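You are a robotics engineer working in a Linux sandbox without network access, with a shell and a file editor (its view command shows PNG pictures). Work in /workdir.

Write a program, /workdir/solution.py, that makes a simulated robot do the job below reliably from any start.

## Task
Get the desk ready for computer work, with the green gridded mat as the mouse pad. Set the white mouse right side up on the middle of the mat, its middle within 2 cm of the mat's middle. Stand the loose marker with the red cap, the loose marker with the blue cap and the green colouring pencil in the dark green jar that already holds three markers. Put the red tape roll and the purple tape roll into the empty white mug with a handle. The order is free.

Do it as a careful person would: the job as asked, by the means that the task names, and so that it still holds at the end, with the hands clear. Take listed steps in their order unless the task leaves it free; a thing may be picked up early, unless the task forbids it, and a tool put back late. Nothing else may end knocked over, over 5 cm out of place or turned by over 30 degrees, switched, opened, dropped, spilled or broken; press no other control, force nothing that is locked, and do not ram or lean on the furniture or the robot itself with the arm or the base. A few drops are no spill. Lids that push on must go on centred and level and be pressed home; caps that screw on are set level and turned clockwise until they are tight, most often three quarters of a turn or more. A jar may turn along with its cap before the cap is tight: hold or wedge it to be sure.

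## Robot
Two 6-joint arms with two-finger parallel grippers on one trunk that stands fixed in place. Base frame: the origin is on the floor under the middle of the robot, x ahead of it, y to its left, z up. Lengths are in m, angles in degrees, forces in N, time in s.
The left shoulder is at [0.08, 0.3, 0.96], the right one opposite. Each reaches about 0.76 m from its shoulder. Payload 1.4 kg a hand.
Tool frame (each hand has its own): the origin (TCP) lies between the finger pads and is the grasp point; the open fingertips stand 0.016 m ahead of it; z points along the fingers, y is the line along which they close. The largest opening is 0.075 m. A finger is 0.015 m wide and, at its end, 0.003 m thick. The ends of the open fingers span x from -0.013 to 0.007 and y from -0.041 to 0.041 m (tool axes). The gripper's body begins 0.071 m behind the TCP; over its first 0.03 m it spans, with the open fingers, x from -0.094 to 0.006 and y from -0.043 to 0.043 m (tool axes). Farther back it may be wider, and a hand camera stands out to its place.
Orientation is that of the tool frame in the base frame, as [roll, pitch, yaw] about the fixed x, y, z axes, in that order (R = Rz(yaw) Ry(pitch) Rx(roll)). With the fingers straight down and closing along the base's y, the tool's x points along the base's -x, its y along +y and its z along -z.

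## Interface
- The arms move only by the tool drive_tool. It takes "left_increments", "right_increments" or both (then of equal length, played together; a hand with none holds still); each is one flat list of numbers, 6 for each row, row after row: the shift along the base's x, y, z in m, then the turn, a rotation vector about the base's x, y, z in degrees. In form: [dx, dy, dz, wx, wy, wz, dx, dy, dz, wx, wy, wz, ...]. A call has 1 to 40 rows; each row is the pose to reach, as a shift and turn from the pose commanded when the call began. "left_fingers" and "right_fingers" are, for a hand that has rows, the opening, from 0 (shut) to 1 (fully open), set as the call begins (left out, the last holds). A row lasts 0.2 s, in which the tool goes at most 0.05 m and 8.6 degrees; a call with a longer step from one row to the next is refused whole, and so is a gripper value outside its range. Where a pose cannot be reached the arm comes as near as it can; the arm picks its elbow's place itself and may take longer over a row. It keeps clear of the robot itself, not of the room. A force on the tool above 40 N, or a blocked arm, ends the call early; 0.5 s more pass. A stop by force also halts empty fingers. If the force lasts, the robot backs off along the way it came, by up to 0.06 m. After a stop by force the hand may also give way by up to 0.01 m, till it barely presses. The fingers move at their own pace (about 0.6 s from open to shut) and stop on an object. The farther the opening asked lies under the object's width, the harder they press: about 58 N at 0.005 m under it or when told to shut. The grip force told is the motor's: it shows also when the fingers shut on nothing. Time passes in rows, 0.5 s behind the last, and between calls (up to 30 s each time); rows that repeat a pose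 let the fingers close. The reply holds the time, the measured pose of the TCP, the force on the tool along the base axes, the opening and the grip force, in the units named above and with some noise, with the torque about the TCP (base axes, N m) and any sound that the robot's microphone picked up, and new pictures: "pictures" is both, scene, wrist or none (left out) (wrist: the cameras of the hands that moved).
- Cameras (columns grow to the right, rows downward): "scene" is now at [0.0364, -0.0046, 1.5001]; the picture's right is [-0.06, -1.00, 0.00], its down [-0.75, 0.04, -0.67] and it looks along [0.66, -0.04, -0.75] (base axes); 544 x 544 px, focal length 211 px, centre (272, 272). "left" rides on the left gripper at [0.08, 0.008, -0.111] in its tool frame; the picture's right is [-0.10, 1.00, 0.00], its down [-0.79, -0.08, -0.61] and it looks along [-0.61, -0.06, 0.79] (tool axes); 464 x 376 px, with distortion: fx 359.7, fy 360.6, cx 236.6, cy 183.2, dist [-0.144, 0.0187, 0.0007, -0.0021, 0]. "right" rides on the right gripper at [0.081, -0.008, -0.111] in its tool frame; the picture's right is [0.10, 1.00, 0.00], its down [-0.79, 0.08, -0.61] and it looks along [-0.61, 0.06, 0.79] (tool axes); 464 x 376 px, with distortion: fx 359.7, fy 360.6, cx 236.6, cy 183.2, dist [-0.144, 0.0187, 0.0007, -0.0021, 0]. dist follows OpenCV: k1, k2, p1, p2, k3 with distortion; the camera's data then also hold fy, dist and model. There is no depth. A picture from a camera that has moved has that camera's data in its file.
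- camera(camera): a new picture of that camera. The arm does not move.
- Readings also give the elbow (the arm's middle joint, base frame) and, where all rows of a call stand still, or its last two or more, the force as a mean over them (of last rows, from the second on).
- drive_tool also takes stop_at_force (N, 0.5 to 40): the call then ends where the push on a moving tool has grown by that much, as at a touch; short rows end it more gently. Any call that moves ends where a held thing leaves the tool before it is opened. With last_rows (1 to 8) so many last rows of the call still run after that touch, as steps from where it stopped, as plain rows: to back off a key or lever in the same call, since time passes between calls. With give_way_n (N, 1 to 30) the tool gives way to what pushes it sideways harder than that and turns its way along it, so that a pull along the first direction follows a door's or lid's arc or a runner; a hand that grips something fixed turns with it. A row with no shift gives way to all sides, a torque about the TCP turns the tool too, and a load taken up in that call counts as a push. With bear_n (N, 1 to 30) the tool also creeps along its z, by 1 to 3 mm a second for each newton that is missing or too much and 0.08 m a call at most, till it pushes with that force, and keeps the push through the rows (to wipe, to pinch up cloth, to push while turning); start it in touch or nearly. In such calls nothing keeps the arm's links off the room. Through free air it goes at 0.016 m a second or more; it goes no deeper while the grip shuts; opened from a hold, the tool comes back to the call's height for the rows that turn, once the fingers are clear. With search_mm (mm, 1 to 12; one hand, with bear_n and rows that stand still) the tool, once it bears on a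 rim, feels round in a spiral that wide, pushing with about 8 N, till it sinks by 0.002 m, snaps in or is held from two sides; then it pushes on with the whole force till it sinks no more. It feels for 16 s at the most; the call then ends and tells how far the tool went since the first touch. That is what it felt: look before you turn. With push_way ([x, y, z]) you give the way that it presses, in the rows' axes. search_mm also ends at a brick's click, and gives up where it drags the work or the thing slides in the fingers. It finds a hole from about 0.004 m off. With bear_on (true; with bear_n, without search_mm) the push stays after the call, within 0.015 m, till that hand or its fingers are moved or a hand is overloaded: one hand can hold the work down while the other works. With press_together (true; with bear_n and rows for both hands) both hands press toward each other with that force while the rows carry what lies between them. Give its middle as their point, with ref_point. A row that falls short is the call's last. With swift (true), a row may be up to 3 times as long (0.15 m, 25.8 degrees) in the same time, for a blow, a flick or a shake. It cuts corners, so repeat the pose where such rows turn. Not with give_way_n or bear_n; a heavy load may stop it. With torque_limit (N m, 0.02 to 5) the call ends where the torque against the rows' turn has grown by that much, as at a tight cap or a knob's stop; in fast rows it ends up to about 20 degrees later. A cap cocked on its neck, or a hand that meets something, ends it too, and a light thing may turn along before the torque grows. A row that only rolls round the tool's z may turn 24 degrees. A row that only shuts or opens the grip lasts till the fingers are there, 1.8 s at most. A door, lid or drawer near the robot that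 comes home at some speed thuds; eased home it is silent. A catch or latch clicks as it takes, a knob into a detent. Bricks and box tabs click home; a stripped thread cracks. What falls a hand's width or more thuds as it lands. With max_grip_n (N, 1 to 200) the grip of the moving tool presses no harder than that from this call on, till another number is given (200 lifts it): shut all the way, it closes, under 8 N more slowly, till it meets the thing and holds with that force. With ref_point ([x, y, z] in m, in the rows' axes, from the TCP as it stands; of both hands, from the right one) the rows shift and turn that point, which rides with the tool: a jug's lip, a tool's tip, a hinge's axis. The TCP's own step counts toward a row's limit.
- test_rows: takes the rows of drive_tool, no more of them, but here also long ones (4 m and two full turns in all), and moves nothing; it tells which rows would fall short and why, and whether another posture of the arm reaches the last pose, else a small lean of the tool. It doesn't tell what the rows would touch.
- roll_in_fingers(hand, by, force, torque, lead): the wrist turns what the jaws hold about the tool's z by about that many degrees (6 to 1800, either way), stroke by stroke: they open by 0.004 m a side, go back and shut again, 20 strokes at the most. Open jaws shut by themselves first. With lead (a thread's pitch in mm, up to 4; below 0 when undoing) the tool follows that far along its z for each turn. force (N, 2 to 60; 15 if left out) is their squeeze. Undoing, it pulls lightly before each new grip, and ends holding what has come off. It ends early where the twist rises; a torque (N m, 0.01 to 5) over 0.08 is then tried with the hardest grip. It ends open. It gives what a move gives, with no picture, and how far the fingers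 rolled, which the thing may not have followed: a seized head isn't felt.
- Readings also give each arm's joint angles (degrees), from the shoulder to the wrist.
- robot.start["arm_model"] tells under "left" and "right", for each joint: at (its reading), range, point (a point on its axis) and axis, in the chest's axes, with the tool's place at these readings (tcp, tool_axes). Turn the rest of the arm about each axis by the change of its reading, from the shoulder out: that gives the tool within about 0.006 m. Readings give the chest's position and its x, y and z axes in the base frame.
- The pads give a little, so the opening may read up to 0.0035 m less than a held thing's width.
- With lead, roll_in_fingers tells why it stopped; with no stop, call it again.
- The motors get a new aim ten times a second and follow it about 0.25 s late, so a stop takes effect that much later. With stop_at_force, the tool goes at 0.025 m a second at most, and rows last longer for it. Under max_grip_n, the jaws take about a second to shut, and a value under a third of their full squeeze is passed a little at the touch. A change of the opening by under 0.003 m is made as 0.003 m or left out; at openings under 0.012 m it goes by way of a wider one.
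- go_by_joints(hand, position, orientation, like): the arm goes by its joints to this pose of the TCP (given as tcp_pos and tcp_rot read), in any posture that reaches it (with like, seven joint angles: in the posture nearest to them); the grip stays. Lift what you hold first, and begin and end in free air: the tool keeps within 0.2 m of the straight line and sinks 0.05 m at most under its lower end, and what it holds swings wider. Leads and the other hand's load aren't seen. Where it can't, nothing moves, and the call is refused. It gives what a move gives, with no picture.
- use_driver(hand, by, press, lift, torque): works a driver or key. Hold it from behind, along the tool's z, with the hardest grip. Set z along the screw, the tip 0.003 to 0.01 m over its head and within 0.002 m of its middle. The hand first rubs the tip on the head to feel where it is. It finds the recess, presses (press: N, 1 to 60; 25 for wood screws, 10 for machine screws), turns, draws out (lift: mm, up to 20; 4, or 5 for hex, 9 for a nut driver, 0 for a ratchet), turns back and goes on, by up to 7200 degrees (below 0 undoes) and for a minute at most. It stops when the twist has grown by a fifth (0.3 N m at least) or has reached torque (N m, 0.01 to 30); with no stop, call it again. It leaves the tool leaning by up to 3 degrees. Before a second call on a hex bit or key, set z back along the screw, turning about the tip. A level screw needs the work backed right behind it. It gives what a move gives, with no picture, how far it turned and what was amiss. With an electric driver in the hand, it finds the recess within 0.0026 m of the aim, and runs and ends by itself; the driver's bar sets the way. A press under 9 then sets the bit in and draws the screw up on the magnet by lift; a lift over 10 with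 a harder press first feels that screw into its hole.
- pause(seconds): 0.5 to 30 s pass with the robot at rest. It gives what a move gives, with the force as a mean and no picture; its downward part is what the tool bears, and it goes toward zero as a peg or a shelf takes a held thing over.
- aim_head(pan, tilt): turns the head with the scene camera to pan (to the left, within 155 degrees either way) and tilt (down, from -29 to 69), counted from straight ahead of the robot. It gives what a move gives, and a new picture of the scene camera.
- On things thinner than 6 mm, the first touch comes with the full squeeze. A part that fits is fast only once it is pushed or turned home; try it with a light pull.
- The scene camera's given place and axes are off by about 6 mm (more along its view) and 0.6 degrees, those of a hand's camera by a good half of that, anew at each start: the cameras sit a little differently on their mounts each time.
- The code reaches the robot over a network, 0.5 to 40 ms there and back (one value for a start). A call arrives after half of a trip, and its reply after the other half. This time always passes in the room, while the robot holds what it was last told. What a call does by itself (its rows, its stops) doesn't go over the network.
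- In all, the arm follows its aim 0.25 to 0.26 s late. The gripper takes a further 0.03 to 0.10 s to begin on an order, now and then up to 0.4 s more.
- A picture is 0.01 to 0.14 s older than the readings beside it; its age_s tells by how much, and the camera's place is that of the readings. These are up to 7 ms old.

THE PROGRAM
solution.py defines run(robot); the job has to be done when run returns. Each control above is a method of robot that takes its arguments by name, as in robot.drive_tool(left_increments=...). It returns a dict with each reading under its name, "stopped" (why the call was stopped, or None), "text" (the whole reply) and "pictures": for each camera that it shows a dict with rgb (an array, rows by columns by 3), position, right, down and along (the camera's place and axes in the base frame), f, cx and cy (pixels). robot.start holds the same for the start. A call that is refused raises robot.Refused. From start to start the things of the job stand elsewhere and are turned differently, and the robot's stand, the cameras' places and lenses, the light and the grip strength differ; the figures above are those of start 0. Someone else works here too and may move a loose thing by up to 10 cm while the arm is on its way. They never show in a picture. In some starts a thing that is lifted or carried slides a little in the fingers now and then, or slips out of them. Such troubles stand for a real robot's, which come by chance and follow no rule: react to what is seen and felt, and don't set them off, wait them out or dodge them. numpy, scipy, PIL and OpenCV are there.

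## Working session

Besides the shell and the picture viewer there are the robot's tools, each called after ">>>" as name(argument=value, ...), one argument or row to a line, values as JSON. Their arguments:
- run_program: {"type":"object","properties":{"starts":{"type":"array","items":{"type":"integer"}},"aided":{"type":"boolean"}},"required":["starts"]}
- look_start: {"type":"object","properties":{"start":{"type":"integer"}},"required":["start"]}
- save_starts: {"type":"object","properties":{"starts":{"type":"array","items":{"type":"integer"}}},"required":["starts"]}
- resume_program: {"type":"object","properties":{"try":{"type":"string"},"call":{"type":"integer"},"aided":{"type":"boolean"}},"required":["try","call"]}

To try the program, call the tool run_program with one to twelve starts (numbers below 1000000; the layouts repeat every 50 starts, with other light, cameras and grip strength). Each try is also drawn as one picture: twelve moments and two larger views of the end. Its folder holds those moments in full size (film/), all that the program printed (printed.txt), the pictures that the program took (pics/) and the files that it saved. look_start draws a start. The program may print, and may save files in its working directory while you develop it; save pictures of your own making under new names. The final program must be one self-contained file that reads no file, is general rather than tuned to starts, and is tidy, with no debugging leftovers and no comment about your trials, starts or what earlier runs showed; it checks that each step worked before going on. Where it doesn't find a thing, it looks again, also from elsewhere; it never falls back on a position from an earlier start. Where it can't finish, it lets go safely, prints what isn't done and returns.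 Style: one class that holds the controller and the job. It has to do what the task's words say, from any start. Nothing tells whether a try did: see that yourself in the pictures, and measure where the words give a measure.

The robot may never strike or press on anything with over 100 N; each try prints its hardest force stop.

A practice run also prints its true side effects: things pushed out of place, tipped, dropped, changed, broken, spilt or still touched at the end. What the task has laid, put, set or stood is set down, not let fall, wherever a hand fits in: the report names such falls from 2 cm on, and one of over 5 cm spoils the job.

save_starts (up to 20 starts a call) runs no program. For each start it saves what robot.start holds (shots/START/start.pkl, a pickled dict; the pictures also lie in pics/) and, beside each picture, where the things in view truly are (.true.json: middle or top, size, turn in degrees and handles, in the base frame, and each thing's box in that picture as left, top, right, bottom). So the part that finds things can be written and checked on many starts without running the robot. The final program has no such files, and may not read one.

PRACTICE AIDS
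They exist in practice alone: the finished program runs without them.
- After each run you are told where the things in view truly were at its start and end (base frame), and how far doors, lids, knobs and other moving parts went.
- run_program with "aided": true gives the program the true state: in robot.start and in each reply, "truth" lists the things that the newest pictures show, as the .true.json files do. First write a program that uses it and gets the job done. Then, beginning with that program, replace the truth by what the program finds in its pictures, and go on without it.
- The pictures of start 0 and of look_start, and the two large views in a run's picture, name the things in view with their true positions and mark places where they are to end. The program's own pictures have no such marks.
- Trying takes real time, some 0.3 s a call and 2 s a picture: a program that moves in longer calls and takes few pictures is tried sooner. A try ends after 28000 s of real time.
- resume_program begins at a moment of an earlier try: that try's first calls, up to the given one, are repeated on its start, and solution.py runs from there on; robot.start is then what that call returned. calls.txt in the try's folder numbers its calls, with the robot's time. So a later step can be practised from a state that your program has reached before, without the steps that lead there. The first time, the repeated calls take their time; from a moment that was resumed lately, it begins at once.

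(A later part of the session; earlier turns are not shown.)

```bash
cd /workdir && cat src/a_*.py src/b_*.py src/c_*.py
```

```text
"""Get the desk ready: tape rolls into the mug, pens into the jar, mouse onto the mat.

The gridded mat doubles as a calibration target: the head camera and both arms are
measured against it first, so that all later poses are true poses in the base frame.
"""
from functools import cache
from types import SimpleNamespace as Record

import cv2
import numpy as np
from scipy import ndimage
from scipy.optimize import least_squares
from scipy.spatial.transform import Rotation

DESK = 0.75
MAT_TOP = DESK + 0.002
MAT_HALF = np.array([0.13, 0.095])
GRID = 0.02

UP = np.array([0.0, 0.0, 1.0])
MOVING_JOINTS = [0, 1, 3, 4, 5, 6]
FULL_OPENING = 0.075
# A finger from tip to root: tool z, tool x of its flared edge, thickness.
FINGER_PROFILE = np.array([[16, -5, 3], [2, -16, 5], [-9, -26, 7.5], [-16, -32, 9.5], [-31, -45, 16],
                           [-40, -60, 20], [-50, -92, 25]]) / 1000
FINGER_BACK = 0.007
FINGER_TIP = np.array([0.001, 0.0, 0.016])
FINGER_WAY = np.array([0.326, 0.0, 0.945])
BODY_SPHERES = 17
NO_LOAD = np.zeros((0, 4))
# Friction lets a joint rest this far behind its command, going down and going up in angle.
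JOINT_DRAG = np.radians([[-0.33, -1.0, -0.5, -0.45, -0.35, -0.3], [0.33, 0.62, 0.5, 0.3, 0.3, 0.35]])
# The gears' play lets a joint trail its motor's reading by this much.
JOINT_PLAY = np.radians([0.13, 0.07, 0.0, 0.0, 0.06, 0.05])
# Spread of an arm's errors: joint zeros, place and turn of its base and of its camera, place of its hand.
ERROR_SPREAD = np.r_[np.radians([1, 1, 1, 2.5, 2.5, 2.5]), [0.005] * 3, np.radians([0.7] * 3),
                     [0.004] * 3, np.radians([0.35] * 3), [0.002, 0.002, 0.004]]
# Two edges of an open finger in the tool frame, as the hand camera sees them.
FINGER_EDGES = np.array([
    [[6.2, 40.6, 16.1], [6.9, 42.5, 2.1], [6.1, 45.1, -9.3], [6.8, 46.8, -15.8], [5.9, 56.8, -37.1]],
    [[5.2, 37.9, 16.4], [-4.2, 37.6, 15.1], [-7.1, 37.4, 11.5], [-21.9, 37.8, -4.8], [-29.7, 38.3, -14.1]]]) / 1000


# ---------------------------------------------------------------- geometry

def unit(v):
    v = np.asarray(v, float)
    return v / np.maximum(np.linalg.norm(v, axis=-1, keepdims=True), 1e-12)


def length(v):
    return np.linalg.norm(v, axis=-1)


def turn(vector):
    """Rotation matrices of rotation vectors."""
    vector = np.asarray(vector, float)
    return Rotation.from_rotvec(vector.reshape(-1, 3).copy()).as_matrix().reshape(vector.shape + (3,))


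def turn_vector(matrix):
    return Rotation.from_matrix(matrix).as_rotvec()


def about(axis, angle):
    return turn(np.multiply.outer(angle, np.eye(3)["xyz".index(axis)]))


def apply(matrix, v):
    return np.einsum("...ij,...j->...i", matrix, v)


def level(angle):
    """Horizontal unit vectors with these headings."""
    return np.stack([np.cos(angle), np.sin(angle), np.zeros(np.shape(angle))], -1)


def heading(v):
    return np.arctan2(v[..., 1], v[..., 0])


def at_height(point, z):
    return np.asarray(point, float)[..., :2] @ np.eye(3)[:2] + np.multiply.outer(z, UP)


def combinations(*ranges):
    return np.stack(np.meshgrid(*ranges, indexing="ij"), -1).reshape(-1, len(ranges))


def tool_axes(azimuth, lean=0.0, side=0.0, roll=0.0):
    """Fingers down, then leant ahead and to the left of an azimuth and rolled."""
    return (about("z", azimuth) @ about("y", -np.asarray(lean)) @ about("x", side)
            @ np.diag([-1.0, 1.0, -1.0]) @ about("z", roll))


# ---------------------------------------------------------------- arms

def read_pose(reply, hand):
    axes = Rotation.from_euler("xyz", reply[hand + "_tcp_rot"], degrees=True).as_matrix()
    return np.array(reply[hand + "_tcp_pos"]), axes


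def read_joints(reply, hand):
    return np.radians(reply[hand + "_joint angles"])[MOVING_JOINTS]


def make_arm(start, hand):
    """Link lengths, joint ranges and camera mount of one arm."""
    model = start["arm_model"][hand]
    chest = np.array(start["chest position"])
    at = np.radians(model["at"])[MOVING_JOINTS]
    point = np.array(model["point"])[MOVING_JOINTS] + chest
    axis = unit(np.array(model["axis"])[MOVING_JOINTS])
    wrist = point[5] + axis[5] * ((point[4] - point[5]) @ axis[5])
    upper, fore = point[2] - point[1], point[3] - point[2]
    place, axes = read_pose(start, hand)
    camera = make_view(start["pictures"][hand])
    return Record(
        hand=hand, sign=np.sign(axis[0, 2]), base=at_height(point[0], point[1, 2]),
        links=(length((point[1] - point[0])[:2]), length(upper), length(fore), length(wrist - point[3])),
        crook=at[2] - np.arccos(unit(upper) @ unit(fore)),
        wrist=np.array(model["tool_axes"]) @ (wrist - chest - model["tcp"]),
        limits=np.radians(model["range"])[MOVING_JOINTS],
        eye=axes.T @ (camera.place - place), eye_axes=axes.T @ camera.axes, lens=camera,
        error=0 * ERROR_SPREAD, command=(place, axes), aim=read_joints(start, hand),
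        opening=FULL_OPENING, hold=None, load=NO_LOAD, tone=None)


def forward(arm, q):
    """Tool pose as the motors would read it at these joint angles."""
    q = np.moveaxis(np.asarray(q), -1, 0)
    azimuth, lean, fore = arm.sign * q[0], np.pi - q[1] - q[2] - q[3], q[1] + q[2] - arm.crook
    axes = tool_axes(azimuth, lean, arm.sign * (np.pi / 2 - q[4]), arm.sign * q[5])
    shoulder, upper, lower, hand = arm.links
    out = shoulder + upper * np.sin(q[1]) + lower * np.sin(fore) + hand * np.sin(lean)
    rise = upper * np.cos(q[1]) + lower * np.cos(fore) - hand * np.cos(lean)
    return arm.base + at_height(level(azimuth) * out[..., None], rise) - axes @ arm.wrist, axes


def inverse(arm, place, axes):
    """Joint angles that read as this tool pose; NaN where it is too far."""
    wrist = place + axes @ arm.wrist - arm.base
    azimuth = heading(wrist)
    local = about("z", -azimuth) @ axes
    lean = np.arctan2(local[..., 0, 2], -local[..., 2, 2])
    side = np.arcsin(np.clip(local[..., 1, 2], -1, 1))
    rest = about("x", -side) @ about("y", lean) @ local
    roll = np.arctan2(rest[..., 1, 0], -rest[..., 0, 0])
    shoulder, upper, lower, hand = arm.links
    out = length(wrist[..., :2]) - shoulder - hand * np.sin(lean)
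    rise = wrist[..., 2] + hand * np.cos(lean)
    cosine = (out ** 2 + rise ** 2 - upper ** 2 - lower ** 2) / (2 * upper * lower)
    bend = np.arccos(np.where(np.abs(cosine) <= 1, cosine, np.nan))
    lift = np.arctan2(out, rise) - np.arctan2(lower * np.sin(bend), upper + lower * cosine)
    elbow = bend + arm.crook
    return np.stack([arm.sign * azimuth, lift, elbow, np.pi - lean - lift - elbow,
                     np.pi / 2 - arm.sign * side, arm.sign * roll], -1)


def sag(arm, q):
    """How far the joints give under the arm's own weight."""
    hand = 1.6 * np.sin(q[..., 1:4].sum(-1))
    elbow = hand + 5.1 * np.sin(q[..., 1] + q[..., 2] - arm.crook)
    shoulder = elbow + 8.5 * np.sin(q[..., 1])
    return np.stack([shoulder, elbow, hand], -1) * [0.0007, 0.001, 0.0025] @ np.eye(6)[1:4]


def true_pose(arm, q, error=None):
    """Where the tool truly is at these joint readings."""
    error = arm.error if error is None else error
    place, axes = forward(arm, q + sag(arm, q) + error[:6])
    tilt = turn(error[9:12])
    return arm.base + error[6:9] + apply(tilt, place + axes @ error[18:] - arm.base), tilt @ axes


def joints_for(arm, place, axes):
    """Joint readings at which the tool truly has this pose."""
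    back = turn(-arm.error[9:12])
    place = arm.base + apply(back, place - axes @ arm.error[18:] - arm.base - arm.error[6:9])
    q = inverse(arm, place, back @ axes) - arm.error[:6]
    return q - sag(arm, q - sag(arm, q))


def eye_pose(arm, q, error=None):
    """Where the hand camera truly is at these joint readings."""
    error = arm.error if error is None else error
    place, axes = true_pose(arm, q, error)
    return place + axes @ (arm.eye + error[12:15]), axes @ turn(error[15:18]) @ arm.eye_axes


def joint_room(arm, q):
    """Least angle left to a joint's end or to the stretched elbow; negative if out of reach."""
    room = np.minimum(q - arm.limits[:, 0], arm.limits[:, 1] - q).min(-1)
    return np.nan_to_num(np.minimum(room, q[..., 2] - arm.crook - np.radians(10)), nan=-1.0)


# ---------------------------------------------------------------- cameras

def make_view(picture):
    u, _, vt = np.linalg.svd(np.array([picture["right"], picture["down"], picture["along"]]).T)
    return Record(rgb=np.asarray(picture["rgb"], np.float32), place=np.array(picture["position"], float),
                  axes=u @ vt, focus=np.array([picture["f"], picture.get("fy", picture["f"])]),
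                  centre=np.array([picture["cx"], picture["cy"]]) - 0.5,
                  dist=np.array(picture.get("dist", np.zeros(5)), float))


def changed(record, **fields):
    return Record(**{**vars(record), **fields})


def project(view, points):
    """Pixels (column, row) of points."""
    local = (points - view.place) @ view.axes
    depth = np.maximum(local[..., 2], 1e-3)
    x, y = local[..., 0] / depth, local[..., 1] / depth
    k1, k2, p1, p2, k3 = view.dist
    r2 = np.minimum(x * x + y * y, 2.0)
    gain = 1 + r2 * (k1 + r2 * (k2 + r2 * k3)) + 2 * np.clip(p1 * y + p2 * x, -0.1, 0.1)
    return np.stack([x * gain + p2 * r2, y * gain + p1 * r2], -1) * view.focus + view.centre


def sight(view, pixels):
    """Lines of sight through pixels, in the camera's own axes."""
    flat = ((np.asarray(pixels, float) - view.centre) / view.focus).reshape(-1, 1, 2)
    flat = cv2.undistortPoints(flat, np.eye(3), view.dist).reshape(-1, 2)
    return np.c_[flat, np.ones(len(flat))]


def on_plane(view, pixels, z):
    rays = sight(view, pixels) @ view.axes.T
    return view.place + rays * (z - view.place[2]) / np.minimum(rays[:, 2:], -1e-6)


def sample(image, pixels, outside=0.0):
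    """Interpolated values of a picture of up to four channels."""
    flat = np.reshape(pixels, (-1, 2)).astype(np.float32)
    rows = np.pad(flat, ((0, 1024 - len(flat) % 1024), (0, 0))).reshape(-1, 1024, 2)
    values = cv2.remap(np.asarray(image, np.float32), rows, None, cv2.INTER_LINEAR, borderValue=(outside,) * 4)
    return values.reshape((-1,) + image.shape[2:])[:len(flat)].reshape(pixels.shape[:-1] + image.shape[2:])


def blur(image, sigma):
    return cv2.GaussianBlur(np.asarray(image, np.float32), (0, 0), sigma)


def ramp(value, low, high):
    return np.clip((value - low) / (high - low), 0, 1)


# ---------------------------------------------------------------- calibration

def mat_colour(rgb):
    r, g, b = np.moveaxis(rgb + 4.0, -1, 0)
    return ramp(r / g, 0.8, 0.65) * ramp(b / r, 0.85, 1.05) * ramp(b / g, 1.0, 0.9)


def find_mat(view):
    """Rough middle and turn of the mat in a head picture, or None."""
    cell, reach = 0.005, 0.9
    ticks = np.arange(-reach, reach + cell / 2, cell)
    ground = at_height(combinations(ticks, ticks), MAT_TOP).reshape(len(ticks), len(ticks), 3)
    green = sample(mat_colour(blur(view.rgb, 0.8)), project(view, ground))
    rough = ground.reshape(-1, 3)[np.argmax(blur(green, 0.06 / cell))]
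    ticks = np.arange(-0.26, 0.26, cell)
    patch = at_height(combinations(ticks, ticks), 0.0).reshape(len(ticks), len(ticks), 3)
    size = np.round(2 * MAT_HALF / cell).astype(int)
    best = (0.0, None)
    for yaw in np.radians(np.arange(0, 180, 2)):
        points = rough + patch @ about("z", yaw).T
        cover = ndimage.uniform_filter(sample(green, (points[..., 1::-1] + reach) / cell), size)
        if cover.max() > best[0]:
            best = (cover.max(), np.r_[points.reshape(-1, 3)[np.argmax(cover), :2], yaw])
    return best[1] if best[0] > 0.6 else None


def mat_border(view, mat):
    """Pixels on the mat's border, with the outward normal (mat axes) of the side of each."""
    normals = np.repeat([[1, 0], [-1, 0], [0, 1], [0, -1]], 40, 0)
    local = (normals + np.tile(np.linspace(-0.92, 0.92, 40), 4)[:, None] * normals[:, ::-1]) * MAT_HALF
    offsets = np.linspace(-0.02, 0.02, 41)

    def pixels(points):
        return project(view, at_height(mat, MAT_TOP) + at_height(points, 0.0) @ about("z", mat[2]).T)

    rgb = sample(view.rgb, pixels(local[:, None] + offsets[:, None] * normals[:, None]))
    green = mat_colour(rgb)
    slope = np.maximum(ndimage.gaussian_filter1d(rgb[..., 0], 2.0, order=1), 0) ** 4 + 1e-9
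    clean = (green[:, :8].mean(1) > 0.7) & (green[:, -8:].mean(1) < 0.1) & (slope.max(1) > 5 ** 4)
    shift = slope @ offsets / slope.sum(1)
    return pixels(local + shift[:, None] * normals)[clean], normals[clean]


def corrected_head(view, error):
    return changed(view, place=view.place + view.axes @ error[:3], axes=view.axes @ turn(error[3:6]))


def fit_mat(views, mat, spread=1.0):
    """Mat (x, y, yaw) and mounting error of the head camera that best explain the views."""
    prior = np.r_[np.r_[0.005, 0.005, 0.01, np.radians([0.5] * 3)] * spread, 0.0007]
    x = np.r_[mat, np.zeros(7)]

    def misfit(x, borders):
        parts = [x[3:]]
        for view, (pixels, normals) in borders:
            points = on_plane(corrected_head(view, x[3:] * prior), pixels, MAT_TOP)
            local = ((points - at_height(x, 0.0)) @ about("z", x[2]))[:, :2]
            gap = ((local * normals).sum(1) - np.abs(normals) @ MAT_HALF - x[9] * prior[6]) / 0.0015
            parts.append(gap / (1 + gap ** 2) ** 0.35)
        return np.concatenate(parts)

    for _ in range(3):
        borders = [(view, mat_border(corrected_head(view, x[3:] * prior), x[:3])) for view in views]
        borders = [border for border in borders if len(border[1][0])]
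        x = least_squares(misfit, x, args=(borders,), x_scale="jac").x
    return x[:3], (x[3:] * prior)[:6]


def grid_lines(view):
    """Lines of sight to points on the mat's grid lines, and the normal of each line's plane."""
    green = (mat_colour(blur(view.rgb, 1.5)) > 0.3).astype(np.uint8)
    green = cv2.erode(cv2.morphologyEx(green, cv2.MORPH_CLOSE, np.ones((5, 5))), np.ones((7, 7))) > 0
    grey = np.log(view.rgb.mean(2) + 10)
    gx, gy, xx, yy, xy = (ndimage.gaussian_filter(grey, 1.3, order=order)
                          for order in ((0, 1), (1, 0), (0, 2), (2, 0), (1, 1)))
    spread = np.hypot((xx - yy) / 2, xy)
    across, along = (xx + yy) / 2 - spread, (xx + yy) / 2 + spread
    normal = level(0.5 * np.arctan2(-2 * xy, yy - xx))[..., :2]
    shift = -(gx * normal[..., 0] + gy * normal[..., 1]) / np.minimum(across, -1e-9)
    ridge = green & (across < -0.012) & (np.abs(along) < -0.3 * across) & (np.abs(shift) < 0.5)
    if ridge.sum() < 300:
        return None
    pixels = np.argwhere(ridge)[:, ::-1] + normal[ridge] * shift[ridge][:, None]
    rays = sight(view, pixels)
    return rays, unit(np.cross(rays, sight(view, pixels + normal[ridge][:, ::-1] * [1, -1])))


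def pose_from_grid(view, mat):
    """True place and axes of a hand camera that sees the mat's grid, or None."""
    lines = grid_lines(view)
    if lines is None:
        return None
    rays, planes = lines
    middle, mat_axes = at_height(mat, MAT_TOP), about("z", mat[2])

    # The two directions of the lines give the turn.
    axes = mat_axes.T @ view.axes
    for scale in (0.15, 0.1, 0.07, 0.05, 0.04, 0.04):
        normals = planes @ axes.T
        runs = np.argmin(np.abs(normals[:, :2]), 1)
        skew = normals[np.arange(len(runs)), runs]
        slope = np.cross(normals, np.eye(3)[runs])
        weighted = slope / (1 + (skew[:, None] / scale) ** 2) ** 2
        axes = turn(-np.linalg.solve(weighted.T @ slope + 0.01 * np.eye(3), weighted.T @ skew)) @ axes
    rays, across = rays[np.abs(skew) < 0.08], 1 - runs[np.abs(skew) < 0.08]

    def phases(place, axes):
        down = rays @ axes.T
        hits = place[:2] - down[:, :2] * place[2] / down[:, 2:] - [0, GRID / 2]
        return np.exp(2j * np.pi * hits[np.arange(len(hits)), across] / GRID)

    def misfit(x):
        return np.angle(phases(x[:3], turn(x[3:]) @ axes))

    # Their spacing gives the height, their phase the place within one square.
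    pivot = np.array([0.0, 0.0, 0.14])
    place = mat_axes.T @ (view.place + view.axes @ pivot - middle) - axes @ pivot
    rises = np.arange(-0.025, 0.025, 0.002)
    sums = np.array([phases(place + rise * UP, axes) @ np.eye(2)[across] for rise in rises])
    best = np.argmax(np.abs(sums).sum(1))
    x = np.r_[place + np.r_[-np.angle(sums[best]) * GRID / (2 * np.pi), rises[best]], 0, 0, 0]
    for scale in (0.5, 0.1):
        x = least_squares(misfit, x, loss="cauchy", f_scale=scale).x
    if np.mean(np.abs(misfit(x)) < 0.2) < 0.65:
        return None

    # The mat's outline tells which square.
    pixels = combinations(np.arange(2, view.rgb.shape[1], 4), np.arange(2, view.rgb.shape[0], 4))
    rgb = sample(blur(view.rgb, 1.5), pixels)
    vote = np.where(mat_colour(rgb) > 0.3, 1.0, -1.0 * (rgb.max(1) > 110))
    hits = on_plane(changed(view, place=x[:3], axes=turn(x[3:]) @ axes), pixels, 0.0)[:, :2]
    squares = max(combinations(range(-2, 3), range(-2, 3)),
                  key=lambda n: vote @ (np.abs(hits + n * GRID) < MAT_HALF).all(1) - 3 * n @ n)
    return middle + mat_axes @ (x[:3] + at_height(squares * GRID, 0.0)), mat_axes @ turn(x[3:]) @ axes


def finger_outline():
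    """Points on the edges of the open fingers, and the edges' direction there."""
    share = np.linspace(0.08, 0.92, 6)[:, None, None]
    edges = [edge * [1, side, 1] for edge in FINGER_EDGES for side in (1, -1)]
    points = [(edge[:-1] + share * np.diff(edge, axis=0)).reshape(-1, 3) for edge in edges]
    ways = [np.tile(unit(np.diff(edge, axis=0)), (len(share), 1)) for edge in edges]
    return np.concatenate(points), np.concatenate(ways)


def eye_shift(arm, rgb):
    """How far the hand camera sits from its given place, going by the open fingers' outline."""
    points, ways = finger_outline()
    view = changed(arm.lens, place=arm.eye, axes=arm.eye_axes)
    normals = unit(project(view, points + 0.001 * ways) - project(view, points))[:, ::-1] * [1, -1]
    green = np.log(rgb[..., 1] + 30)
    shift = np.zeros(3)
    for step, sigma in ((0.0016, 3.0), (0.0005, 1.5), (0.00015, 1.0)):
        slope = np.dstack([ndimage.gaussian_filter(green, sigma, order=order) for order in ((0, 1), (1, 0))])
        trials = shift + combinations(*[np.arange(-7, 8) * step] * 3)
        across = (sample(slope, project(view, points - trials[:, None])) * normals).sum(-1)
        shift = trials[np.argmax(np.sqrt(np.abs(across)).sum(1))]
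    return shift


def arm_misfit(arm, sightings, error):
    """Shift and turn by which the camera's aim misses (joint readings, true place, true axes) triples."""
    q, places, axes = (np.array(column) for column in zip(*sightings))
    place, turned = eye_pose(arm, q, error)
    return np.c_[place - places + (turned - axes) @ [0, 0, 0.2], turn_vector(turned @ axes.transpose(0, 2, 1))]


def fit_arm(arm, sightings, shift=None):
    """The errors of an arm that best explain the sightings and the shift of its camera."""
    def misfit(x):
        error = x * ERROR_SPREAD
        gap = (arm_misfit(arm, sightings, error) / np.repeat([0.0006, 0.002], 3)).ravel()
        parts = [gap / (1 + (gap / 2.5) ** 2) ** 0.35, x]
        if shift is not None:
            parts.append((turn(-error[15:18]) @ (arm.eye + error[12:15]) - arm.eye - shift) / 0.0004)
        return np.concatenate(parts)

    return least_squares(misfit, arm.error / ERROR_SPREAD).x * ERROR_SPREAD


# ---------------------------------------------------------------- free space

def post(place, radius, height):
    """An upright cylinder on the desk."""
    return block(place, 0.0, (0.0, 0.0), height, radius)


def block(place, yaw, half, height, radius=0.0):
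    """An upright box on the desk, its corners rounded by radius."""
    return Record(place=at_height(place, 0.0), axes=about("z", yaw), half=np.array(half), radius=radius,
                  top=DESK + height)


def distance_to(solid, points):
    if hasattr(solid, "spheres"):
        return np.min([length(points - ball[:3]) - ball[3] for ball in solid.spheres], 0)
    beyond = np.abs((points - solid.place) @ solid.axes[:, :2]) - solid.half
    aside = length(np.maximum(beyond, 0)) + np.minimum(beyond.max(-1), 0) - solid.radius
    above = points[..., 2] - solid.top
    return np.hypot(np.maximum(aside, 0), np.maximum(above, 0)) + np.minimum(np.maximum(aside, above), 0)


def finger_points(opening, levels):
    """Points on the four long edges of both fingers, in the tool frame."""
    flare, thickness = (np.interp(-levels, -FINGER_PROFILE[:, 0], FINGER_PROFILE[:, k]) for k in (1, 2))
    return np.concatenate([np.c_[x + 0 * levels, side * (opening / 2 + y * thickness), levels]
                           for x, y in ((FINGER_BACK, 0), (FINGER_BACK, 1), (flare, 0), (flare, 0.8))
                           for side in (1, -1)])


def arm_spheres(arm, q, opening, load):
    """Centres and radii of spheres that cover forearm and hand, and after those the fingers and a load."""
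    wide = max(0.026, opening / 2 + 0.012)
    balls = [[x, y, -0.069, 0.021] for x in (-0.079, -0.044, -0.007) for y in (-wide, wide)]
    balls += [[-0.044, 0, z, 0.036] for z in (-0.09, -0.13, -0.17)]
    balls += [[0.087, arm.eye[1], -0.12, 0.018], [0.055, arm.eye[1], -0.12, 0.011], [0.025, 0, -0.12, 0.012]]
    fingers = finger_points(opening, FINGER_PROFILE[[0, 2, 4, 6], 0])
    balls = np.r_[balls, np.c_[fingers, np.tile([0.0, 0.002, 0.003, 0.004], 8)], load]
    place, axes = true_pose(arm, q)
    centres = place[..., None, :] + balls[:, :3] @ np.swapaxes(axes, -1, -2)
    wrist = place + axes @ arm.wrist
    out, lift, lean = level(arm.sign * q[..., 0]), q[..., 1:2], np.pi - q[..., 1:4].sum(-1, keepdims=True)
    knuckle = wrist - arm.links[3] * (out * np.sin(lean) - UP * np.cos(lean))
    motor = wrist + 0.06 * (out * np.cos(lean) + UP * np.sin(lean))
    elbow = arm.base + out * (arm.links[0] + arm.links[1] * np.sin(lift)) + UP * arm.links[1] * np.cos(lift)
    links = np.stack([motor] + [knuckle + share * (elbow - knuckle) for share in (0, 0.33, 0.67, 1)], -2)
    return np.concatenate([links, centres], -2), np.r_[0.045, 0.052, 0.045, 0.045, 0.06, balls[:, 3]]


def clearance(arm, q, solids, opening, load, touching=False):
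    """Least gap from the arm and its load to the solids and the desk, which fingers and load may be touching."""
    reachable = joint_room(arm, q) > 0
    centres, radii = arm_spheres(arm, q[reachable], opening, load)
    gaps = centres[..., 2] - DESK
    gaps[..., BODY_SPHERES:] += touching
    for solid in solids:
        gaps = np.minimum(gaps, distance_to(solid, centres))
    result = np.full(reachable.shape, -1.0)
    result[reachable] = (gaps - radii).min(-1)
    return result


def stroke_costs(arm, places, axes, solids, opening, load):
    """Joints along strokes (tool places, one orientation each) and how cramped each stroke is."""
    q = joints_for(arm, places, np.broadcast_to(axes[:, None], places.shape + (3,)))
    room = joint_room(arm, q).min(1)
    gap = np.full(len(q), -1.0)
    gap[room > 0.025] = clearance(arm, q[room > 0.025], solids, opening, load, True).min(1)
    cost = 3 * ramp(room, 0.2, 0.025) ** 2 + 6 * ramp(gap, 0.018, 0.0) ** 2 + 2000 * np.maximum(-gap, 0)
    return q, np.where(gap > -0.004, cost, np.inf)


def straight(arm, start, start_axes, goal, goal_axes, step):
    """Joint waypoints along a straight line of the tool."""
    swing = turn_vector(goal_axes @ start_axes.T)
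    count = int(np.ceil(max(length(goal - start), 0.25 * length(swing), 1e-6) / step))
    share = np.arange(1, count + 1)[:, None] / count
    return joints_for(arm, start + share * (goal - start), turn(share * swing) @ start_axes)


def find_path(arm, start, goal, solids, margin=0.015):
    """Short joint waypoints to the goal that keep a margin, or None."""
    inside = np.clip(start, arm.limits[:, 0] + 1e-3, arm.limits[:, 1] - 1e-3)
    inside[2] = max(inside[2], arm.crook + np.radians(10.1))
    ends = np.array([inside, goal])
    end_places, end_gaps = true_pose(arm, ends)[0], clearance(arm, ends, solids, arm.opening, arm.load)

    def free(routes):
        q = np.concatenate([np.linspace(routes[:, k], routes[:, k + 1], 14, axis=1)
                            for k in range(routes.shape[1] - 1)], 1)
        away = length(true_pose(arm, q)[0][:, :, None] - end_places)
        needed = np.minimum((end_gaps - 0.003 + 0.1 * away).min(-1), margin)
        return (clearance(arm, q, solids, arm.opening, arm.load) >= needed).all(1)

    if free(np.linspace(*ends, 3)[None])[0]:
        return [goal]
    random = np.random.default_rng(0)
    for spread in (0.05, 0.1, 0.2, 0.3, 0.45, 0.6):
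        shares = np.sort(random.uniform(-0.1, 1.1, (150, 2, 1)), 1)
        vias = inside + shares * (goal - inside) + spread * random.normal(size=(150, 2, 6))
        vias[..., 1] -= spread * random.uniform(0, 1, (150, 1))
        routes = np.concatenate([np.broadcast_to(inside, (150, 1, 6)), vias, np.broadcast_to(goal, (150, 1, 6))], 1)
        routes = routes[(joint_room(arm, vias) > 0.03).all(1)]
        routes = routes[free(routes)] if len(routes) else routes
        if len(routes):
            return list(routes[np.argmin(length(np.diff(routes, axis=1) * [2, 3, 2, 1, 1, 0.5]).sum(1)), 1:])
    return None
```

```bash
cd /workdir && cat src/d_*.py
```

```text
# ---------------------------------------------------------------- things and how to hold them

def pen_shape(long, radius, anchor, sides, ends):
    """A pen along x. Its edges are sought at sides (x, y, part) and ends (x, way, part)."""
    half = long / 2 - radius
    return Record(kind="pen", half=np.array([half, 0.0]), radius=radius, height=2 * radius, thin=0.8 * radius,
                  sides=np.array(sides), ends=np.array(ends), anchor=anchor, overhang=0.05, tries=200,
                  pinched=2 * radius, released=2 * radius + 0.007,
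                  balls=np.array([[x, 0, 0, radius] for x in np.linspace(-half, half, 9)]))


def round_shape(kind, radius, inner, height):
    return Record(kind=kind, half=np.zeros(2), radius=radius, inner=inner, height=height, thin=0.004, anchor=0.0,
                  stations=np.linspace(-0.4, 0.4, int(height / 0.012)) * height, overhang=0.0, tries=4000,
                  pinched=radius - inner + 0.002, released=radius - inner + 0.0105,
                  balls=np.c_[(radius - height / 2) * level(np.arange(8) * np.pi / 4), np.full(8, height / 2)])


MARKER = pen_shape(0.14, 0.0062, 0.048,
                   [[x, y, 0] for x in np.r_[-0.064, np.linspace(0.03, 0.064, 6)] for y in (0.0063, -0.0063)]
                   + [[x, y, 1] for x in np.linspace(-0.054, 0.02, 9) for y in (0.0056, -0.0056)],
                   [[0.07, 1, 0], [0.07, 1, 0], [0.025, -1, 0], [-0.069, -1, 0]])
PENCIL = pen_shape(0.158, 0.0035, 0.0, [[x, y, y > 0] for x in np.linspace(-0.068, 0.068, 18) for y in (0.0035, -0.0035)],
                   [[0.073 * way, way, part] for way in (1, -1) for part in (0, 1)])
ROLL = round_shape("roll", 0.023, 0.0145, 0.015)
MUG = round_shape("mug", 0.04, 0.036, 0.095)
JAR = round_shape("jar", 0.0345, 0.0325, 0.1)
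CANDLE = round_shape("candle", 0.04, 0.04, 0.087)
MOUSE = Record(kind="mouse", half=np.array([0.0185, 0.0]), radius=0.029, height=0.033, thin=0.01, anchor=0.0,
               dome=np.array([0.049, 0.0295, 0.0165]), overhang=0.0, tries=1500, pinched=0.057,
               balls=np.array([[x, y, 0, 0.0165] for x, y in ((0.031, 0), (-0.031, 0), (0, 0.0125), (0, -0.0125))]))
VESSEL_FLOOR = DESK + 0.005
# What an edge that is out of sight scores; one that is plainly there scores about 1.
UNSEEN = 0.2


def make_thing(name, shape, colours, vessel=None):
    """Something to be found on the desk; place is None while it is not known to lie there."""
    return Record(name=name, shape=shape, colours=colours, vessel=vessel, place=None, axes=None,
                  missed_at=None, done=False, failures=0, relays=0)


def solids_of(thing):
    """The body of a thing on the desk, and then what stands out of it."""
    shape, yaw = thing.shape, heading(thing.axes[:, 0])
    solids = [block(thing.place, yaw, shape.half, shape.height + 0.001, shape.radius)]
    if shape is MUG:
        solids.append(block(thing.place + 0.055 * level(yaw), yaw, (0.016, 0.0), 0.085, 0.007))
    if shape is JAR:
        solids.append(post(thing.place, 0.028, 0.15))
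    return solids


def load_of(shape, place, axes):
    """Spheres that cover a thing with this pose."""
    return np.c_[place + shape.balls[:, :3] @ axes.T, shape.balls[:, 3]]


def biting(points, axes, tip_height):
    """Tool places that put the fingers' middle line through points, their lowest corner at a height."""
    rise = axes[:, 2]
    corner = np.abs(rise[:, 0]) * 0.006
    back = (tip_height + corner - points[:, 2]) / (rise @ FINGER_WAY)
    return points - apply(axes, FINGER_TIP - back[:, None] * FINGER_WAY)


def pen_grasps(shape, near_end):
    """Grasps across a pen, with its longer part toward the tool's x."""
    insets = (0.016, 0.026) if near_end else (0.05, 0.07, 0.03, 0.016)
    end, inset, lean, side = combinations((0, np.pi), insets, np.radians(np.arange(-25, 26, 5)),
                                          np.radians(np.arange(-12, 13, 3))).T
    axes = tool_axes(end, 0.0, side) @ about("y", lean)
    points = level(end) * (shape.half[0] + shape.radius - inset)[:, None]
    opening = 2 * shape.radius + 0.013
    cost = (side * 0.033 / shape.radius) ** 2 * 4 + ((lean - 0.12) / 0.35) ** 2 + 20 * np.abs(inset - insets[0])
    tips = -shape.radius + np.abs(np.sin(side)) * opening / 4
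    return biting(points, axes, tips), axes, cost, opening


def roll_grasps(shape, _):
    """Grasps on the wall of a roll, one finger in its hole."""
    azimuth, lean, wall = combinations(np.radians(np.arange(0, 360, 10)), np.radians(np.arange(0, 56, 5)), (1, -1)).T
    axes = tool_axes(azimuth, lean)
    points = axes[:, :, 1] * (0.0165 * wall)[:, None] + shape.height / 2 * UP
    return biting(points, axes, 0.003 - shape.height / 2), axes, ((lean - 0.33) / 0.3) ** 2, 0.028


def mouse_grasps(shape, _):
    """Grasps across the middle of the mouse."""
    azimuth, lean, side = combinations((0, np.pi), np.radians(np.arange(-10, 51, 5)), np.radians([-6, -3, 0, 3, 6])).T
    axes = tool_axes(azimuth, 0.0, side) @ about("y", -lean)
    points = np.tile([0.0, 0.0, -0.006], (len(axes), 1))
    tips = 0.002 - shape.height / 2 + np.abs(np.sin(side)) * FULL_OPENING / 2
    return biting(points, axes, tips), axes, ((lean - 0.25) / 0.4) ** 2 + (side / 0.07) ** 2, FULL_OPENING


def approach(places, axes):
    """Strokes that come to these tool poses from behind and, at last, from above."""
    above = places + 0.025 * UP
    return np.stack([above + 0.035 * unit(UP - 2 * axes[:, :, 2]), above, places], 1)


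def grasps_of(arm, thing, solids, near_end=True):
    """The grasps that an arm can make on a thing, easiest first; poses are in the thing's own axes."""
    family = {"pen": pen_grasps, "roll": roll_grasps, "mouse": mouse_grasps}[thing.shape.kind]
    places, axes, cost, opening = family(thing.shape, near_end)
    strokes = approach(thing.place + places @ thing.axes.T, thing.axes @ axes)
    q, cramp = stroke_costs(arm, strokes, thing.axes @ axes, solids, opening, NO_LOAD)
    cost = cost + cramp
    return [Record(arm=arm, place=places[k], axes=axes[k], opening=opening, hover=q[k, 0], cost=cost[k])
            for k in np.argsort(cost) if np.isfinite(cost[k])]


def hold_of(shape, grasp):
    """Pose of a thing in the tool frame once it is held by this grasp."""
    return Record(shape=shape, place=-grasp.place @ grasp.axes, axes=grasp.axes.T, opening=grasp.opening)


def cheapest(strokes, extra=0.0):
    """The best of many strokes, or None."""
    cost = strokes.cost + extra
    if not np.isfinite(cost).any():
        return None
    k = np.argmin(cost)
    return Record(joints=strokes.joints[k], places=strokes.places[k], axes=strokes.axes[k], cost=strokes.cost[k])


def apart(axes, others):
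    """Roughly the angle between orientations."""
    return np.linalg.norm(axes - others, axis=(-2, -1)) / np.sqrt(2)


def lay_strokes(arm, hold, spots, yaws, cost, solids):
    """Ways to lay the held thing down on these spots, each turned by the yaw that goes with it."""
    axes = about("z", yaws) @ hold.axes.T
    places = approach(spots + hold.shape.height / 2 * UP - axes @ hold.place, axes)
    q, cramp = stroke_costs(arm, places, axes, solids, hold.opening, load_of(hold.shape, hold.place, hold.axes))
    return Record(joints=q, places=places, axes=axes, cost=cost + cramp)


@cache
def mug_entries(place, axis):
    """The ways in which a hand fits into the mug with a roll that has this place and axis in the tool frame.

    Gives the hand's orientations, the TCP's place from the middle of the rim as the
    lowest point enters, how much deeper it can go, and the roll's depth then.
    """
    across = unit(np.cross(axis, [0.0, 1.0, 0.0]))
    rim = ROLL.radius * level(np.arange(16) * np.pi / 8)[:, :2] @ [across, np.cross(axis, across)]
    faces = [place + rim + way * ROLL.height / 2 * np.array(axis) for way in (1, -1)]
    points = np.concatenate(faces + [finger_points(0.017, np.arange(0.016, -0.051, -0.003))])
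    axes = tool_axes(0.0, *combinations(np.radians(np.arange(0, 51, 5)), np.radians(np.arange(-25, 26, 5))).T)
    turned = points @ axes.transpose(0, 2, 1)
    flat, lowest = turned[..., :2], turned[..., 2].min(1)
    depth, middle, fitting = np.zeros(len(axes)), np.zeros((len(axes), 2)), np.arange(len(axes))
    for trial in np.arange(0.03, 0.075, 0.002):
        inside = (turned[fitting, :, 2] < (lowest[fitting] + trial)[:, None])[..., None]
        centre = (np.where(inside, flat[fitting], 1).min(1) + np.where(inside, flat[fitting], -1).max(1)) / 2
        for share in 0.09 / np.arange(2, 14):
            away = np.where(inside, flat[fitting] - centre[:, None], 0)
            centre += share * away[np.arange(len(away)), np.argmax(length(away), 1)]
        fits = length(away).max(1) < MUG.inner - 0.002
        fitting = fitting[fits]
        depth[fitting], middle[fitting] = trial, centre[fits]
    sunk = depth + lowest - (axes @ place)[:, 2]
    return [column[depth > 0] for column in (axes, -at_height(middle, lowest), depth, sunk)]


def mug_strokes(arm, hold, mug, floor, solids):
    """Ways to reach down into the mug with a held roll, the nearer to the floor the better."""
    axes, entry, depth, sunk = mug_entries(tuple(hold.place.round(4)), tuple(hold.axes[:, 2].round(2)))
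    k, swing = combinations(np.arange(len(depth)), np.arange(-90, 91, 15)).T
    turned = about("z", heading(mug.place - arm.base) + np.radians(swing))
    entry = at_height(mug.place, DESK + MUG.height) + apply(turned, entry[k])
    places = np.stack([entry + 0.018 * UP, entry - depth[k, None] * UP], 1)
    q, cramp = stroke_costs(arm, places, turned @ axes[k], solids, 0.017, NO_LOAD)
    fall = DESK + MUG.height - sunk[k] - ROLL.height / 2 - floor
    return Record(joints=q, places=places, axes=turned @ axes[k], cost=cramp + (fall / 0.017) ** 3)


def pen_ends(hold):
    """The tip of a held pen that goes down, and the way to it, in the tool frame."""
    way = hold.axes[:, 0] * np.sign(hold.axes[0, 0])
    return hold.place + way * (hold.shape.half[0] + hold.shape.radius), way


def jar_strokes(arm, hold, jar, solids):
    """Ways to bring a held pen over the jar's rim from the side and to lower it inside the wall."""
    foot, way = pen_ends(hold)
    swing, slant = combinations(np.radians(np.arange(-45, 46, 7.5)), np.radians([0, 3, 6])).T
    azimuth = heading(jar.place - arm.base) + swing
    axes = tool_axes(azimuth, np.arctan2(way[0], way[2]) + slant)
    out, slope = -level(azimuth), -axes @ way
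    entry = at_height(jar.place, DESK + JAR.height + 0.016) + out * (JAR.inner - hold.shape.radius - 0.007)
    feet = np.stack([entry + 0.03 * out, entry, entry - slope * (entry[:, 2:] - VESSEL_FLOOR + 0.003)], 1)
    places = feet - (axes @ foot)[:, None]
    q, cramp = stroke_costs(arm, places, axes, solids, 2 * hold.shape.radius + 0.006, NO_LOAD)
    return Record(joints=q, places=places, axes=axes, cost=cramp + (swing / 0.6) ** 2 + (slant / 0.1) ** 2)


def finger_mask(arm, opening):
    """Pixels of a hand camera that the arm's own fingers leave free."""
    view = changed(arm.lens, place=arm.eye + arm.error[12:15], axes=turn(arm.error[15:18]) @ arm.eye_axes)
    points = finger_points(opening, FINGER_PROFILE[:, 0])
    free = np.ones(view.rgb.shape[:2], np.uint8)
    for side in (1, -1):
        cv2.fillConvexPoly(free, cv2.convexHull(project(view, points[points[:, 1] * side > 0]).astype(np.int32)), 0)
    return cv2.erode(free, np.ones((9, 9))).astype(np.float32)


def viewpoint(arm, points, wanted, solids, blockers=(), distance=0.25):
    """Joints from which the hand camera sees the points, looking as nearly along the wanted way as it can."""
    random = np.random.default_rng(0)
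    middle = points.mean(0)
    swing, lean, side, roll, far, up, across = random.uniform(
        [-0.7, -0.3, -0.6, -1.9, 0.75, -0.5, -0.15], [0.7, 1.3, 0.6, 1.9, 1.7, -0.3, 0.15], (8000, 7)).T
    axes = tool_axes(heading(middle - arm.base) + swing, lean, side, roll)
    look = apply(axes, unit(np.c_[up, across, np.ones(len(up))]))
    q = joints_for(arm, middle - look * (far * distance)[:, None] - axes @ arm.eye, axes)
    cost = 6 * length(look - unit(wanted)) + 3 * np.abs(np.log(far)) + 0.2 * np.abs(roll)
    order = np.argsort(np.where(joint_room(arm, q) > 0.08, cost, np.inf))[:min(1500, (joint_room(arm, q) > 0.08).sum())]
    q, cost = q[order], cost[order]
    eyes, eye_axes = eye_pose(arm, q)
    pixels = project(changed(arm.lens, place=eyes[:, None], axes=eye_axes), points)
    seen = sample(cv2.erode(finger_mask(arm, FULL_OPENING), np.ones((21, 21)), borderValue=0), pixels) > 0.5
    for blocker in blockers:
        rays = points + np.linspace(0.1, 0.8, 8)[:, None, None, None] * (eyes[:, None] - points)
        seen &= distance_to(blocker, rays).min(0) > -0.012
    gap = clearance(arm, q, list(solids) + list(blockers), FULL_OPENING, NO_LOAD)
    cost = np.where(gap > 0.02, cost + 15 * (1 - seen.mean(1)), np.inf)
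    return q[np.argmin(cost)] if np.isfinite(cost).any() else None


def outline_of(arm, q, opening, load):
    """The arm in these postures, as something for the other arm to keep away from."""
    centres, radii = arm_spheres(arm, np.reshape(q, (-1, 6)), opening, load)
    keep = (radii > 0.015) | (radii == 0) | (np.arange(len(radii)) >= len(radii) - len(load))
    return Record(spheres=np.concatenate([np.c_[posture, radii + 0.015][keep] for posture in centres]))
```

```bash
cd /workdir && cat src/e_*.py
```

```text
# ---------------------------------------------------------------- finding things

def desk_tone(views, mat, free):
    """Logarithm of the desk's colour round the mat, which serves as a camera's grey card."""
    local = combinations(np.arange(-0.17, 0.17, 0.004), np.arange(-0.14, 0.14, 0.004))
    beyond = (np.abs(local) - MAT_HALF).max(1)
    ring = at_height(mat, DESK) + at_height(local[(beyond > 0.008) & (beyond < 0.035)], 0.0) @ about("z", mat[2]).T
    pixels = np.concatenate([sample(np.dstack([view.rgb, free]), project(view, ring)) for view in views])
    return np.log(np.median(pixels[pixels[:, 3] > 0.99, :3], 0) + 6)


def painted(view, tone, free):
    """The view with a map for each colour that matters; free marks the pixels to go by."""
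    logs = np.log(blur(view.rgb, 0.6) + 6)
    r, g, b = np.moveaxis(logs - tone + [0.16, 0.0, -0.09], -1, 0)
    warm, cool, light = r - g, b - g, (r + g + b) / 3
    colours = dict(
        red=ramp(warm, 0.3, 0.55) * ramp(cool, -0.4, -0.25) * ramp(cool, 0.3, 0.18) * ramp(r, -1.6, -1.1),
        blue=ramp(cool - warm, 0.25, 0.55) * ramp(warm, 0.05, -0.1) * ramp(cool, 0.05, 0.25),
        purple=ramp(cool, 0.06, 0.2) * ramp(warm, -0.05, 0.06),
        green=ramp(cool - 0.24 * warm, -0.18, -0.42) * ramp(warm, 0.15, 0.0),
        olive=ramp(cool, -0.18, -0.35) * ramp(warm, 0.25, 0.1) * ramp(warm, -0.65, -0.45) * ramp(light, -0.1, -0.4),
        white=ramp(np.abs(warm), 0.18, 0.08) * ramp(np.abs(cool), 0.24, 0.14) * ramp(light, -0.7, -0.2),
        dark=ramp(light, -0.8, -1.2),
        wood=ramp(np.abs(warm - 0.17), 0.13, 0.07) * ramp(np.abs(cool + 0.1), 0.15, 0.09) * ramp(light, -0.7, -0.4))
    return changed(view, logs=np.dstack([logs, free]).astype(np.float32), colours=colours)


def covered(view, points, grow=2):
    """Pixels within the outline of these points."""
    mask = np.zeros(view.rgb.shape[:2], np.uint8)
    cv2.fillConvexPoly(mask, cv2.convexHull(np.clip(project(view, points), -2000, 2000).round().astype(np.int32)), 1)
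    return cv2.dilate(mask, np.ones((2 * grow + 1, 2 * grow + 1))) > 0


def can(thing, low, high, radius=None):
    """Points on two level circles round a thing, at these heights above the desk."""
    ring = (radius or thing.shape.radius) * level(np.arange(24) * np.pi / 12)
    return np.concatenate([at_height(thing.place, DESK + height) + ring for height in (low, high)])


def without(view, mask):
    """The painted view with some pixels left out."""
    return changed(view, logs=view.logs * np.dstack([np.ones(mask.shape)] * 3 + [~mask]).astype(np.float32),
                   colours={name: colour * ~mask for name, colour in view.colours.items()})


def edges_of(shape, eye):
    """Edges of a shape seen from places in its own axes.

    Gives points and outward directions for each place, and for each point its part
    (0 or 1, for the two colours) and whether the background lies beyond it.
    """
    ring = level(np.arange(24) * np.pi / 12)
    if shape.kind == "pen":
        side = unit(np.cross([1.0, 0.0, 0.0], eye))[:, None]
        x, way, part = np.r_[shape.sides, shape.ends].T
        end = (np.arange(len(x)) >= len(shape.sides))[:, None]
        outward = np.where(end, np.outer(way, [1, 0, 0]), side * way[:, None])
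        return np.outer(x, [1, 0, 0]) + outward * ~end, outward, part, np.ones(len(x))
    if shape.kind == "mouse":
        look = unit(eye / shape.dome)[:, None]
        across = unit(np.cross(look, [0.1, 0.0, 0.0]))
        outward = ring[:, :1] * across + ring[:, 1:2] * np.cross(look, across)
        return outward * shape.dome, outward / shape.dome, np.zeros(24, int), np.ones(24)
    top = np.sign(eye[:, None, 2:]) * shape.height / 2 * UP
    behind = (eye @ ring.T < shape.radius)[..., None]
    flank = level(heading(eye)[:, None] + np.outer(np.arccos(np.minimum(shape.radius / length(eye[:, :2]), 1)), [1, -1]))
    flank = np.repeat(flank, len(shape.stations), 1)
    points = np.concatenate([shape.radius * ring + np.where(behind, top, -top), shape.inner * ring + top,
                             shape.radius * flank + np.outer(np.tile(shape.stations, 2), UP)], 1)
    outward = np.concatenate([ring + 0 * top, -ring + 0 * top, flank], 1)
    part = np.r_[np.zeros(24, int), np.ones(24, int), np.zeros(flank.shape[1], int)]
    return points, outward, part, 1 - part


def match(view, thing, places, axes, reach):
    """How well each pose of a thing explains the picture, and the share of its edges in sight."""
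    eye = apply(axes.transpose(0, 2, 1), view.place - places)
    points, outward, part, backed = edges_of(thing.shape, eye)
    rays = points - eye[:, None]
    outward = unit(outward - unit(rays) * (outward * unit(rays)).sum(-1, keepdims=True))
    pixel = length(rays)[..., None] / view.focus[0]
    inner, outer = (project(view, places[:, None] + (points + outward * way) @ axes.transpose(0, 2, 1))
                    for way in (-np.minimum(np.maximum(reach, pixel), thing.shape.thin), np.maximum(reach, 1.5 * pixel)))
    within, beyond = sample(view.logs, inner), sample(view.logs, outer)
    seen = np.minimum(within[..., 3], beyond[..., 3]) > 0.99
    edge = np.sqrt(np.minimum(length((within - beyond)[..., :3]), 1.5))
    score = 1.0
    for k, colour in enumerate(thing.colours):
        mine = part == k
        inside, outside = (sample(view.colours[colour], pixels[:, mine]) if colour else 1.0 for pixels in (inner, outer))
        gain = inside * (edge[:, mine] + 0.4 * backed[mine]) - 0.5 * outside * backed[mine]
        score = score * np.maximum(np.where(seen[:, mine], gain, UNSEEN).mean(1), 0.02)
    return score ** (1 / len(thing.colours)), seen.mean(1)


def best_pose(view, thing, starts, moves, pull=0.0):
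    """The thing at the pose that best explains the picture.

    The search begins at starts (shifts and turns from its present pose) and goes on
    along the given moves, in ever smaller steps; pull favours poses near the present one.
    """
    random = np.random.default_rng(0)
    trials = starts
    for size in 0.6 ** np.arange(7):
        places, axes = thing.place + trials[:, :3], turn(trials[:, 3:]) @ thing.axes
        parts = [match(view, thing, places[k:k + 4000], axes[k:k + 4000], 0.003 * size) for k in range(0, len(trials), 4000)]
        score, seen = np.concatenate(parts, 1)
        order = np.argsort(pull * length(trials * [1, 1, 2, 0.05, 0.05, 0.05]) - score)[:max(3, int(40 * size))]
        trials = np.r_[trials[order], trials[random.choice(order, 500)] + size * random.normal(size=(500, len(moves))) @ moves]
    k = order[0]
    return changed(thing, place=places[k], axes=axes[k], score=UNSEEN + (score[k] - UNSEEN) / max(seen[k], 0.35))


def sliding(shape):
    """Steps in which a thing may lie differently on the desk."""
    moves = np.diag([0.003, 0.003, 0, 0, 0, 0.003 / max(1.5 * shape.half[0], 1e-9)])
    return moves[[0, 1, 5] if shape.half[0] else [0, 1]]


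def search_desk(view, thing, desk):
    """The thing at its likeliest place on the desk."""
    shape, cell = thing.shape, 0.004
    ticks = [np.arange(-half, half, cell) for half in desk.half + shape.overhang]
    ground = at_height(desk.place + at_height(combinations(*ticks), 0.0) @ desk.axes.T, DESK + shape.height / 2)
    colour = sample(view.colours[thing.colours[0]], project(view, ground)).reshape(len(ticks[0]), -1)
    size = 0.5 * shape.radius / cell
    likely = (blur(colour, size) - 0.7 * blur(colour, 3 * size + 1)).ravel()
    yaws = {"pen": np.radians(np.arange(0, 360 if shape.anchor else 180, 4)),
            "mouse": np.radians(np.arange(0, 180, 15))}.get(shape.kind, np.zeros(1))
    cells, yaw = combinations(np.argsort(-likely)[:shape.tries], yaws).T
    starts = np.c_[ground[cells.astype(int)] - shape.anchor * level(yaw), np.outer(yaw, UP)]
    return best_pose(view, changed(thing, place=np.zeros(3), axes=np.eye(3)), starts, sliding(shape))


def search_near(view, thing, moves, spread):
    """The thing at its likeliest pose within some steps of the present one."""
    starts = np.random.default_rng(0).uniform(-1, 1, (4000, len(moves))) * spread @ moves
    return best_pose(view, thing, np.r_[starts, starts[:500] / 3], moves, 3.0)


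def colour_within(view, thing):
    """Area of a thing's colour in the mouth of its vessel, or just above it."""
    vessel = thing.vessel
    region = can(vessel, MUG.height, MUG.height, MUG.inner) if vessel.shape is MUG else can(vessel, 0.11, 0.15, 0.042)
    pixel = length(region.mean(0) - view.place) / view.focus[0]
    return (view.colours[thing.colours[0]][covered(view, region, 0)] > 0.7).sum() * pixel ** 2


def handle_yaw(view, mug):
    """Heading of the mug's handle."""
    yaws = np.radians(np.arange(0, 360, 5))
    out, up = np.array([[0.052, 0.062, 0.071, 0.072, 0.071, 0.062, 0.052], [0.026, 0.028, 0.04, 0.052, 0.064, 0.076, 0.078]])
    points = at_height(mug.place, DESK) + level(yaws)[:, None] * out[:, None] + np.outer(up, UP)
    white = np.where(covered(view, can(mug, 0.0, MUG.height), 0), 0.6, view.colours["white"])
    return yaws[np.argmax(ndimage.gaussian_filter1d(sample(white, project(view, points)).mean(1), 1.0, mode="wrap"))]


def find_desk(view, mat, bearing):
    """The free part of the desk, and blocks for the wall and for what stands to either side."""
    cell = 0.004
    ahead, aside = np.arange(-0.4, 0.45, cell), np.arange(-0.55, 0.55, cell)
    local = at_height(combinations(ahead, aside), 0.0).reshape(len(ahead), len(aside), 3)

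    def plan(colour, yaw):
        return sample(view.colours[colour], project(view, at_height(mat, DESK) + local @ about("z", yaw).T))

    def steps(yaw):
        slope = ndimage.gaussian_filter1d(plan("wood", yaw)[:, np.abs(aside) < 0.32].mean(1), 1.0, order=1)
        return slope * (ahead < -0.03), -slope * (ahead > 0.06)

    yaw = max(bearing + np.radians(np.arange(-45, 45, 0.5)), key=lambda yaw: sum(step.max() for step in steps(yaw)))
    front, back = (ahead[np.argmax(step)] for step in steps(yaw))
    rows = (ahead > front) & (ahead < back)
    logs = sample(view.logs, project(view, at_height(mat, DESK) + local[rows] @ about("z", yaw).T))[..., :3]
    seam = np.percentile(length(ndimage.gaussian_filter1d(logs, 0.8, axis=1, order=1)), 30, axis=0)
    wood = np.where(aside < -0.15, np.percentile(plan("wood", yaw)[rows], 80, axis=0), 1)
    unbroken = np.roll(np.minimum.accumulate(wood[::-1])[::-1], -3)
    right = aside[np.argmax(ndimage.uniform_filter1d(seam, 3) * unbroken * ramp(aside, -0.55, -0.15) ** 0.5 * (aside < -0.15))]

    def box(near, far, low, high, height):
        middle = at_height(mat, 0.0) + about("z", yaw) @ [(near + far) / 2, (low + high) / 2, 0]
        return block(middle, yaw, ((far - near) / 2, (high - low) / 2), height)

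    def corner(colour, deep, wide):
        """Near right corner of the best patch of a colour left of the mat."""
        picture = plan(colour, yaw)
        n, m = int(deep / cell), int(wide / cell)
        kernel = np.zeros((n + 4, m + 2), np.float32)
        kernel[4:, 2:], kernel[4:, :2], kernel[:4, 2:] = 1 / (n * m), -0.2 / n, -0.08 / m
        fit = cv2.filter2D(picture, -1, kernel, anchor=(2, 4), borderType=cv2.BORDER_CONSTANT)
        fit *= np.outer((ahead > front) & (ahead < back - 0.8 * deep), (aside > 0.1) & (aside < 0.42))
        i, j = np.unravel_index(np.argmax(fit), fit.shape)
        return (ahead[i] - cell / 2, aside[j] - cell / 2) if fit[i, j] > 0.4 else None

    furniture = [box(back + 0.02, back + 0.5, -1.0, 1.0, 1.0), box(front - 0.05, back, right - 0.5, right - 0.045, 0.17)]
    keyboard, stand = corner("white", 0.11, 0.09), corner("dark", 0.17, 0.009)
    if keyboard:
        furniture.append(box(keyboard[0], keyboard[0] + 0.125, keyboard[1], keyboard[1] + 0.4, 0.016))
    if stand:
        furniture.append(box(stand[0], back, stand[1], stand[1] + 0.3, 0.155))
    left = min([found[1] for found in (keyboard, stand) if found] + [0.35])
    return box(front + 0.008, back, right, left, 0.0), furniture
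```

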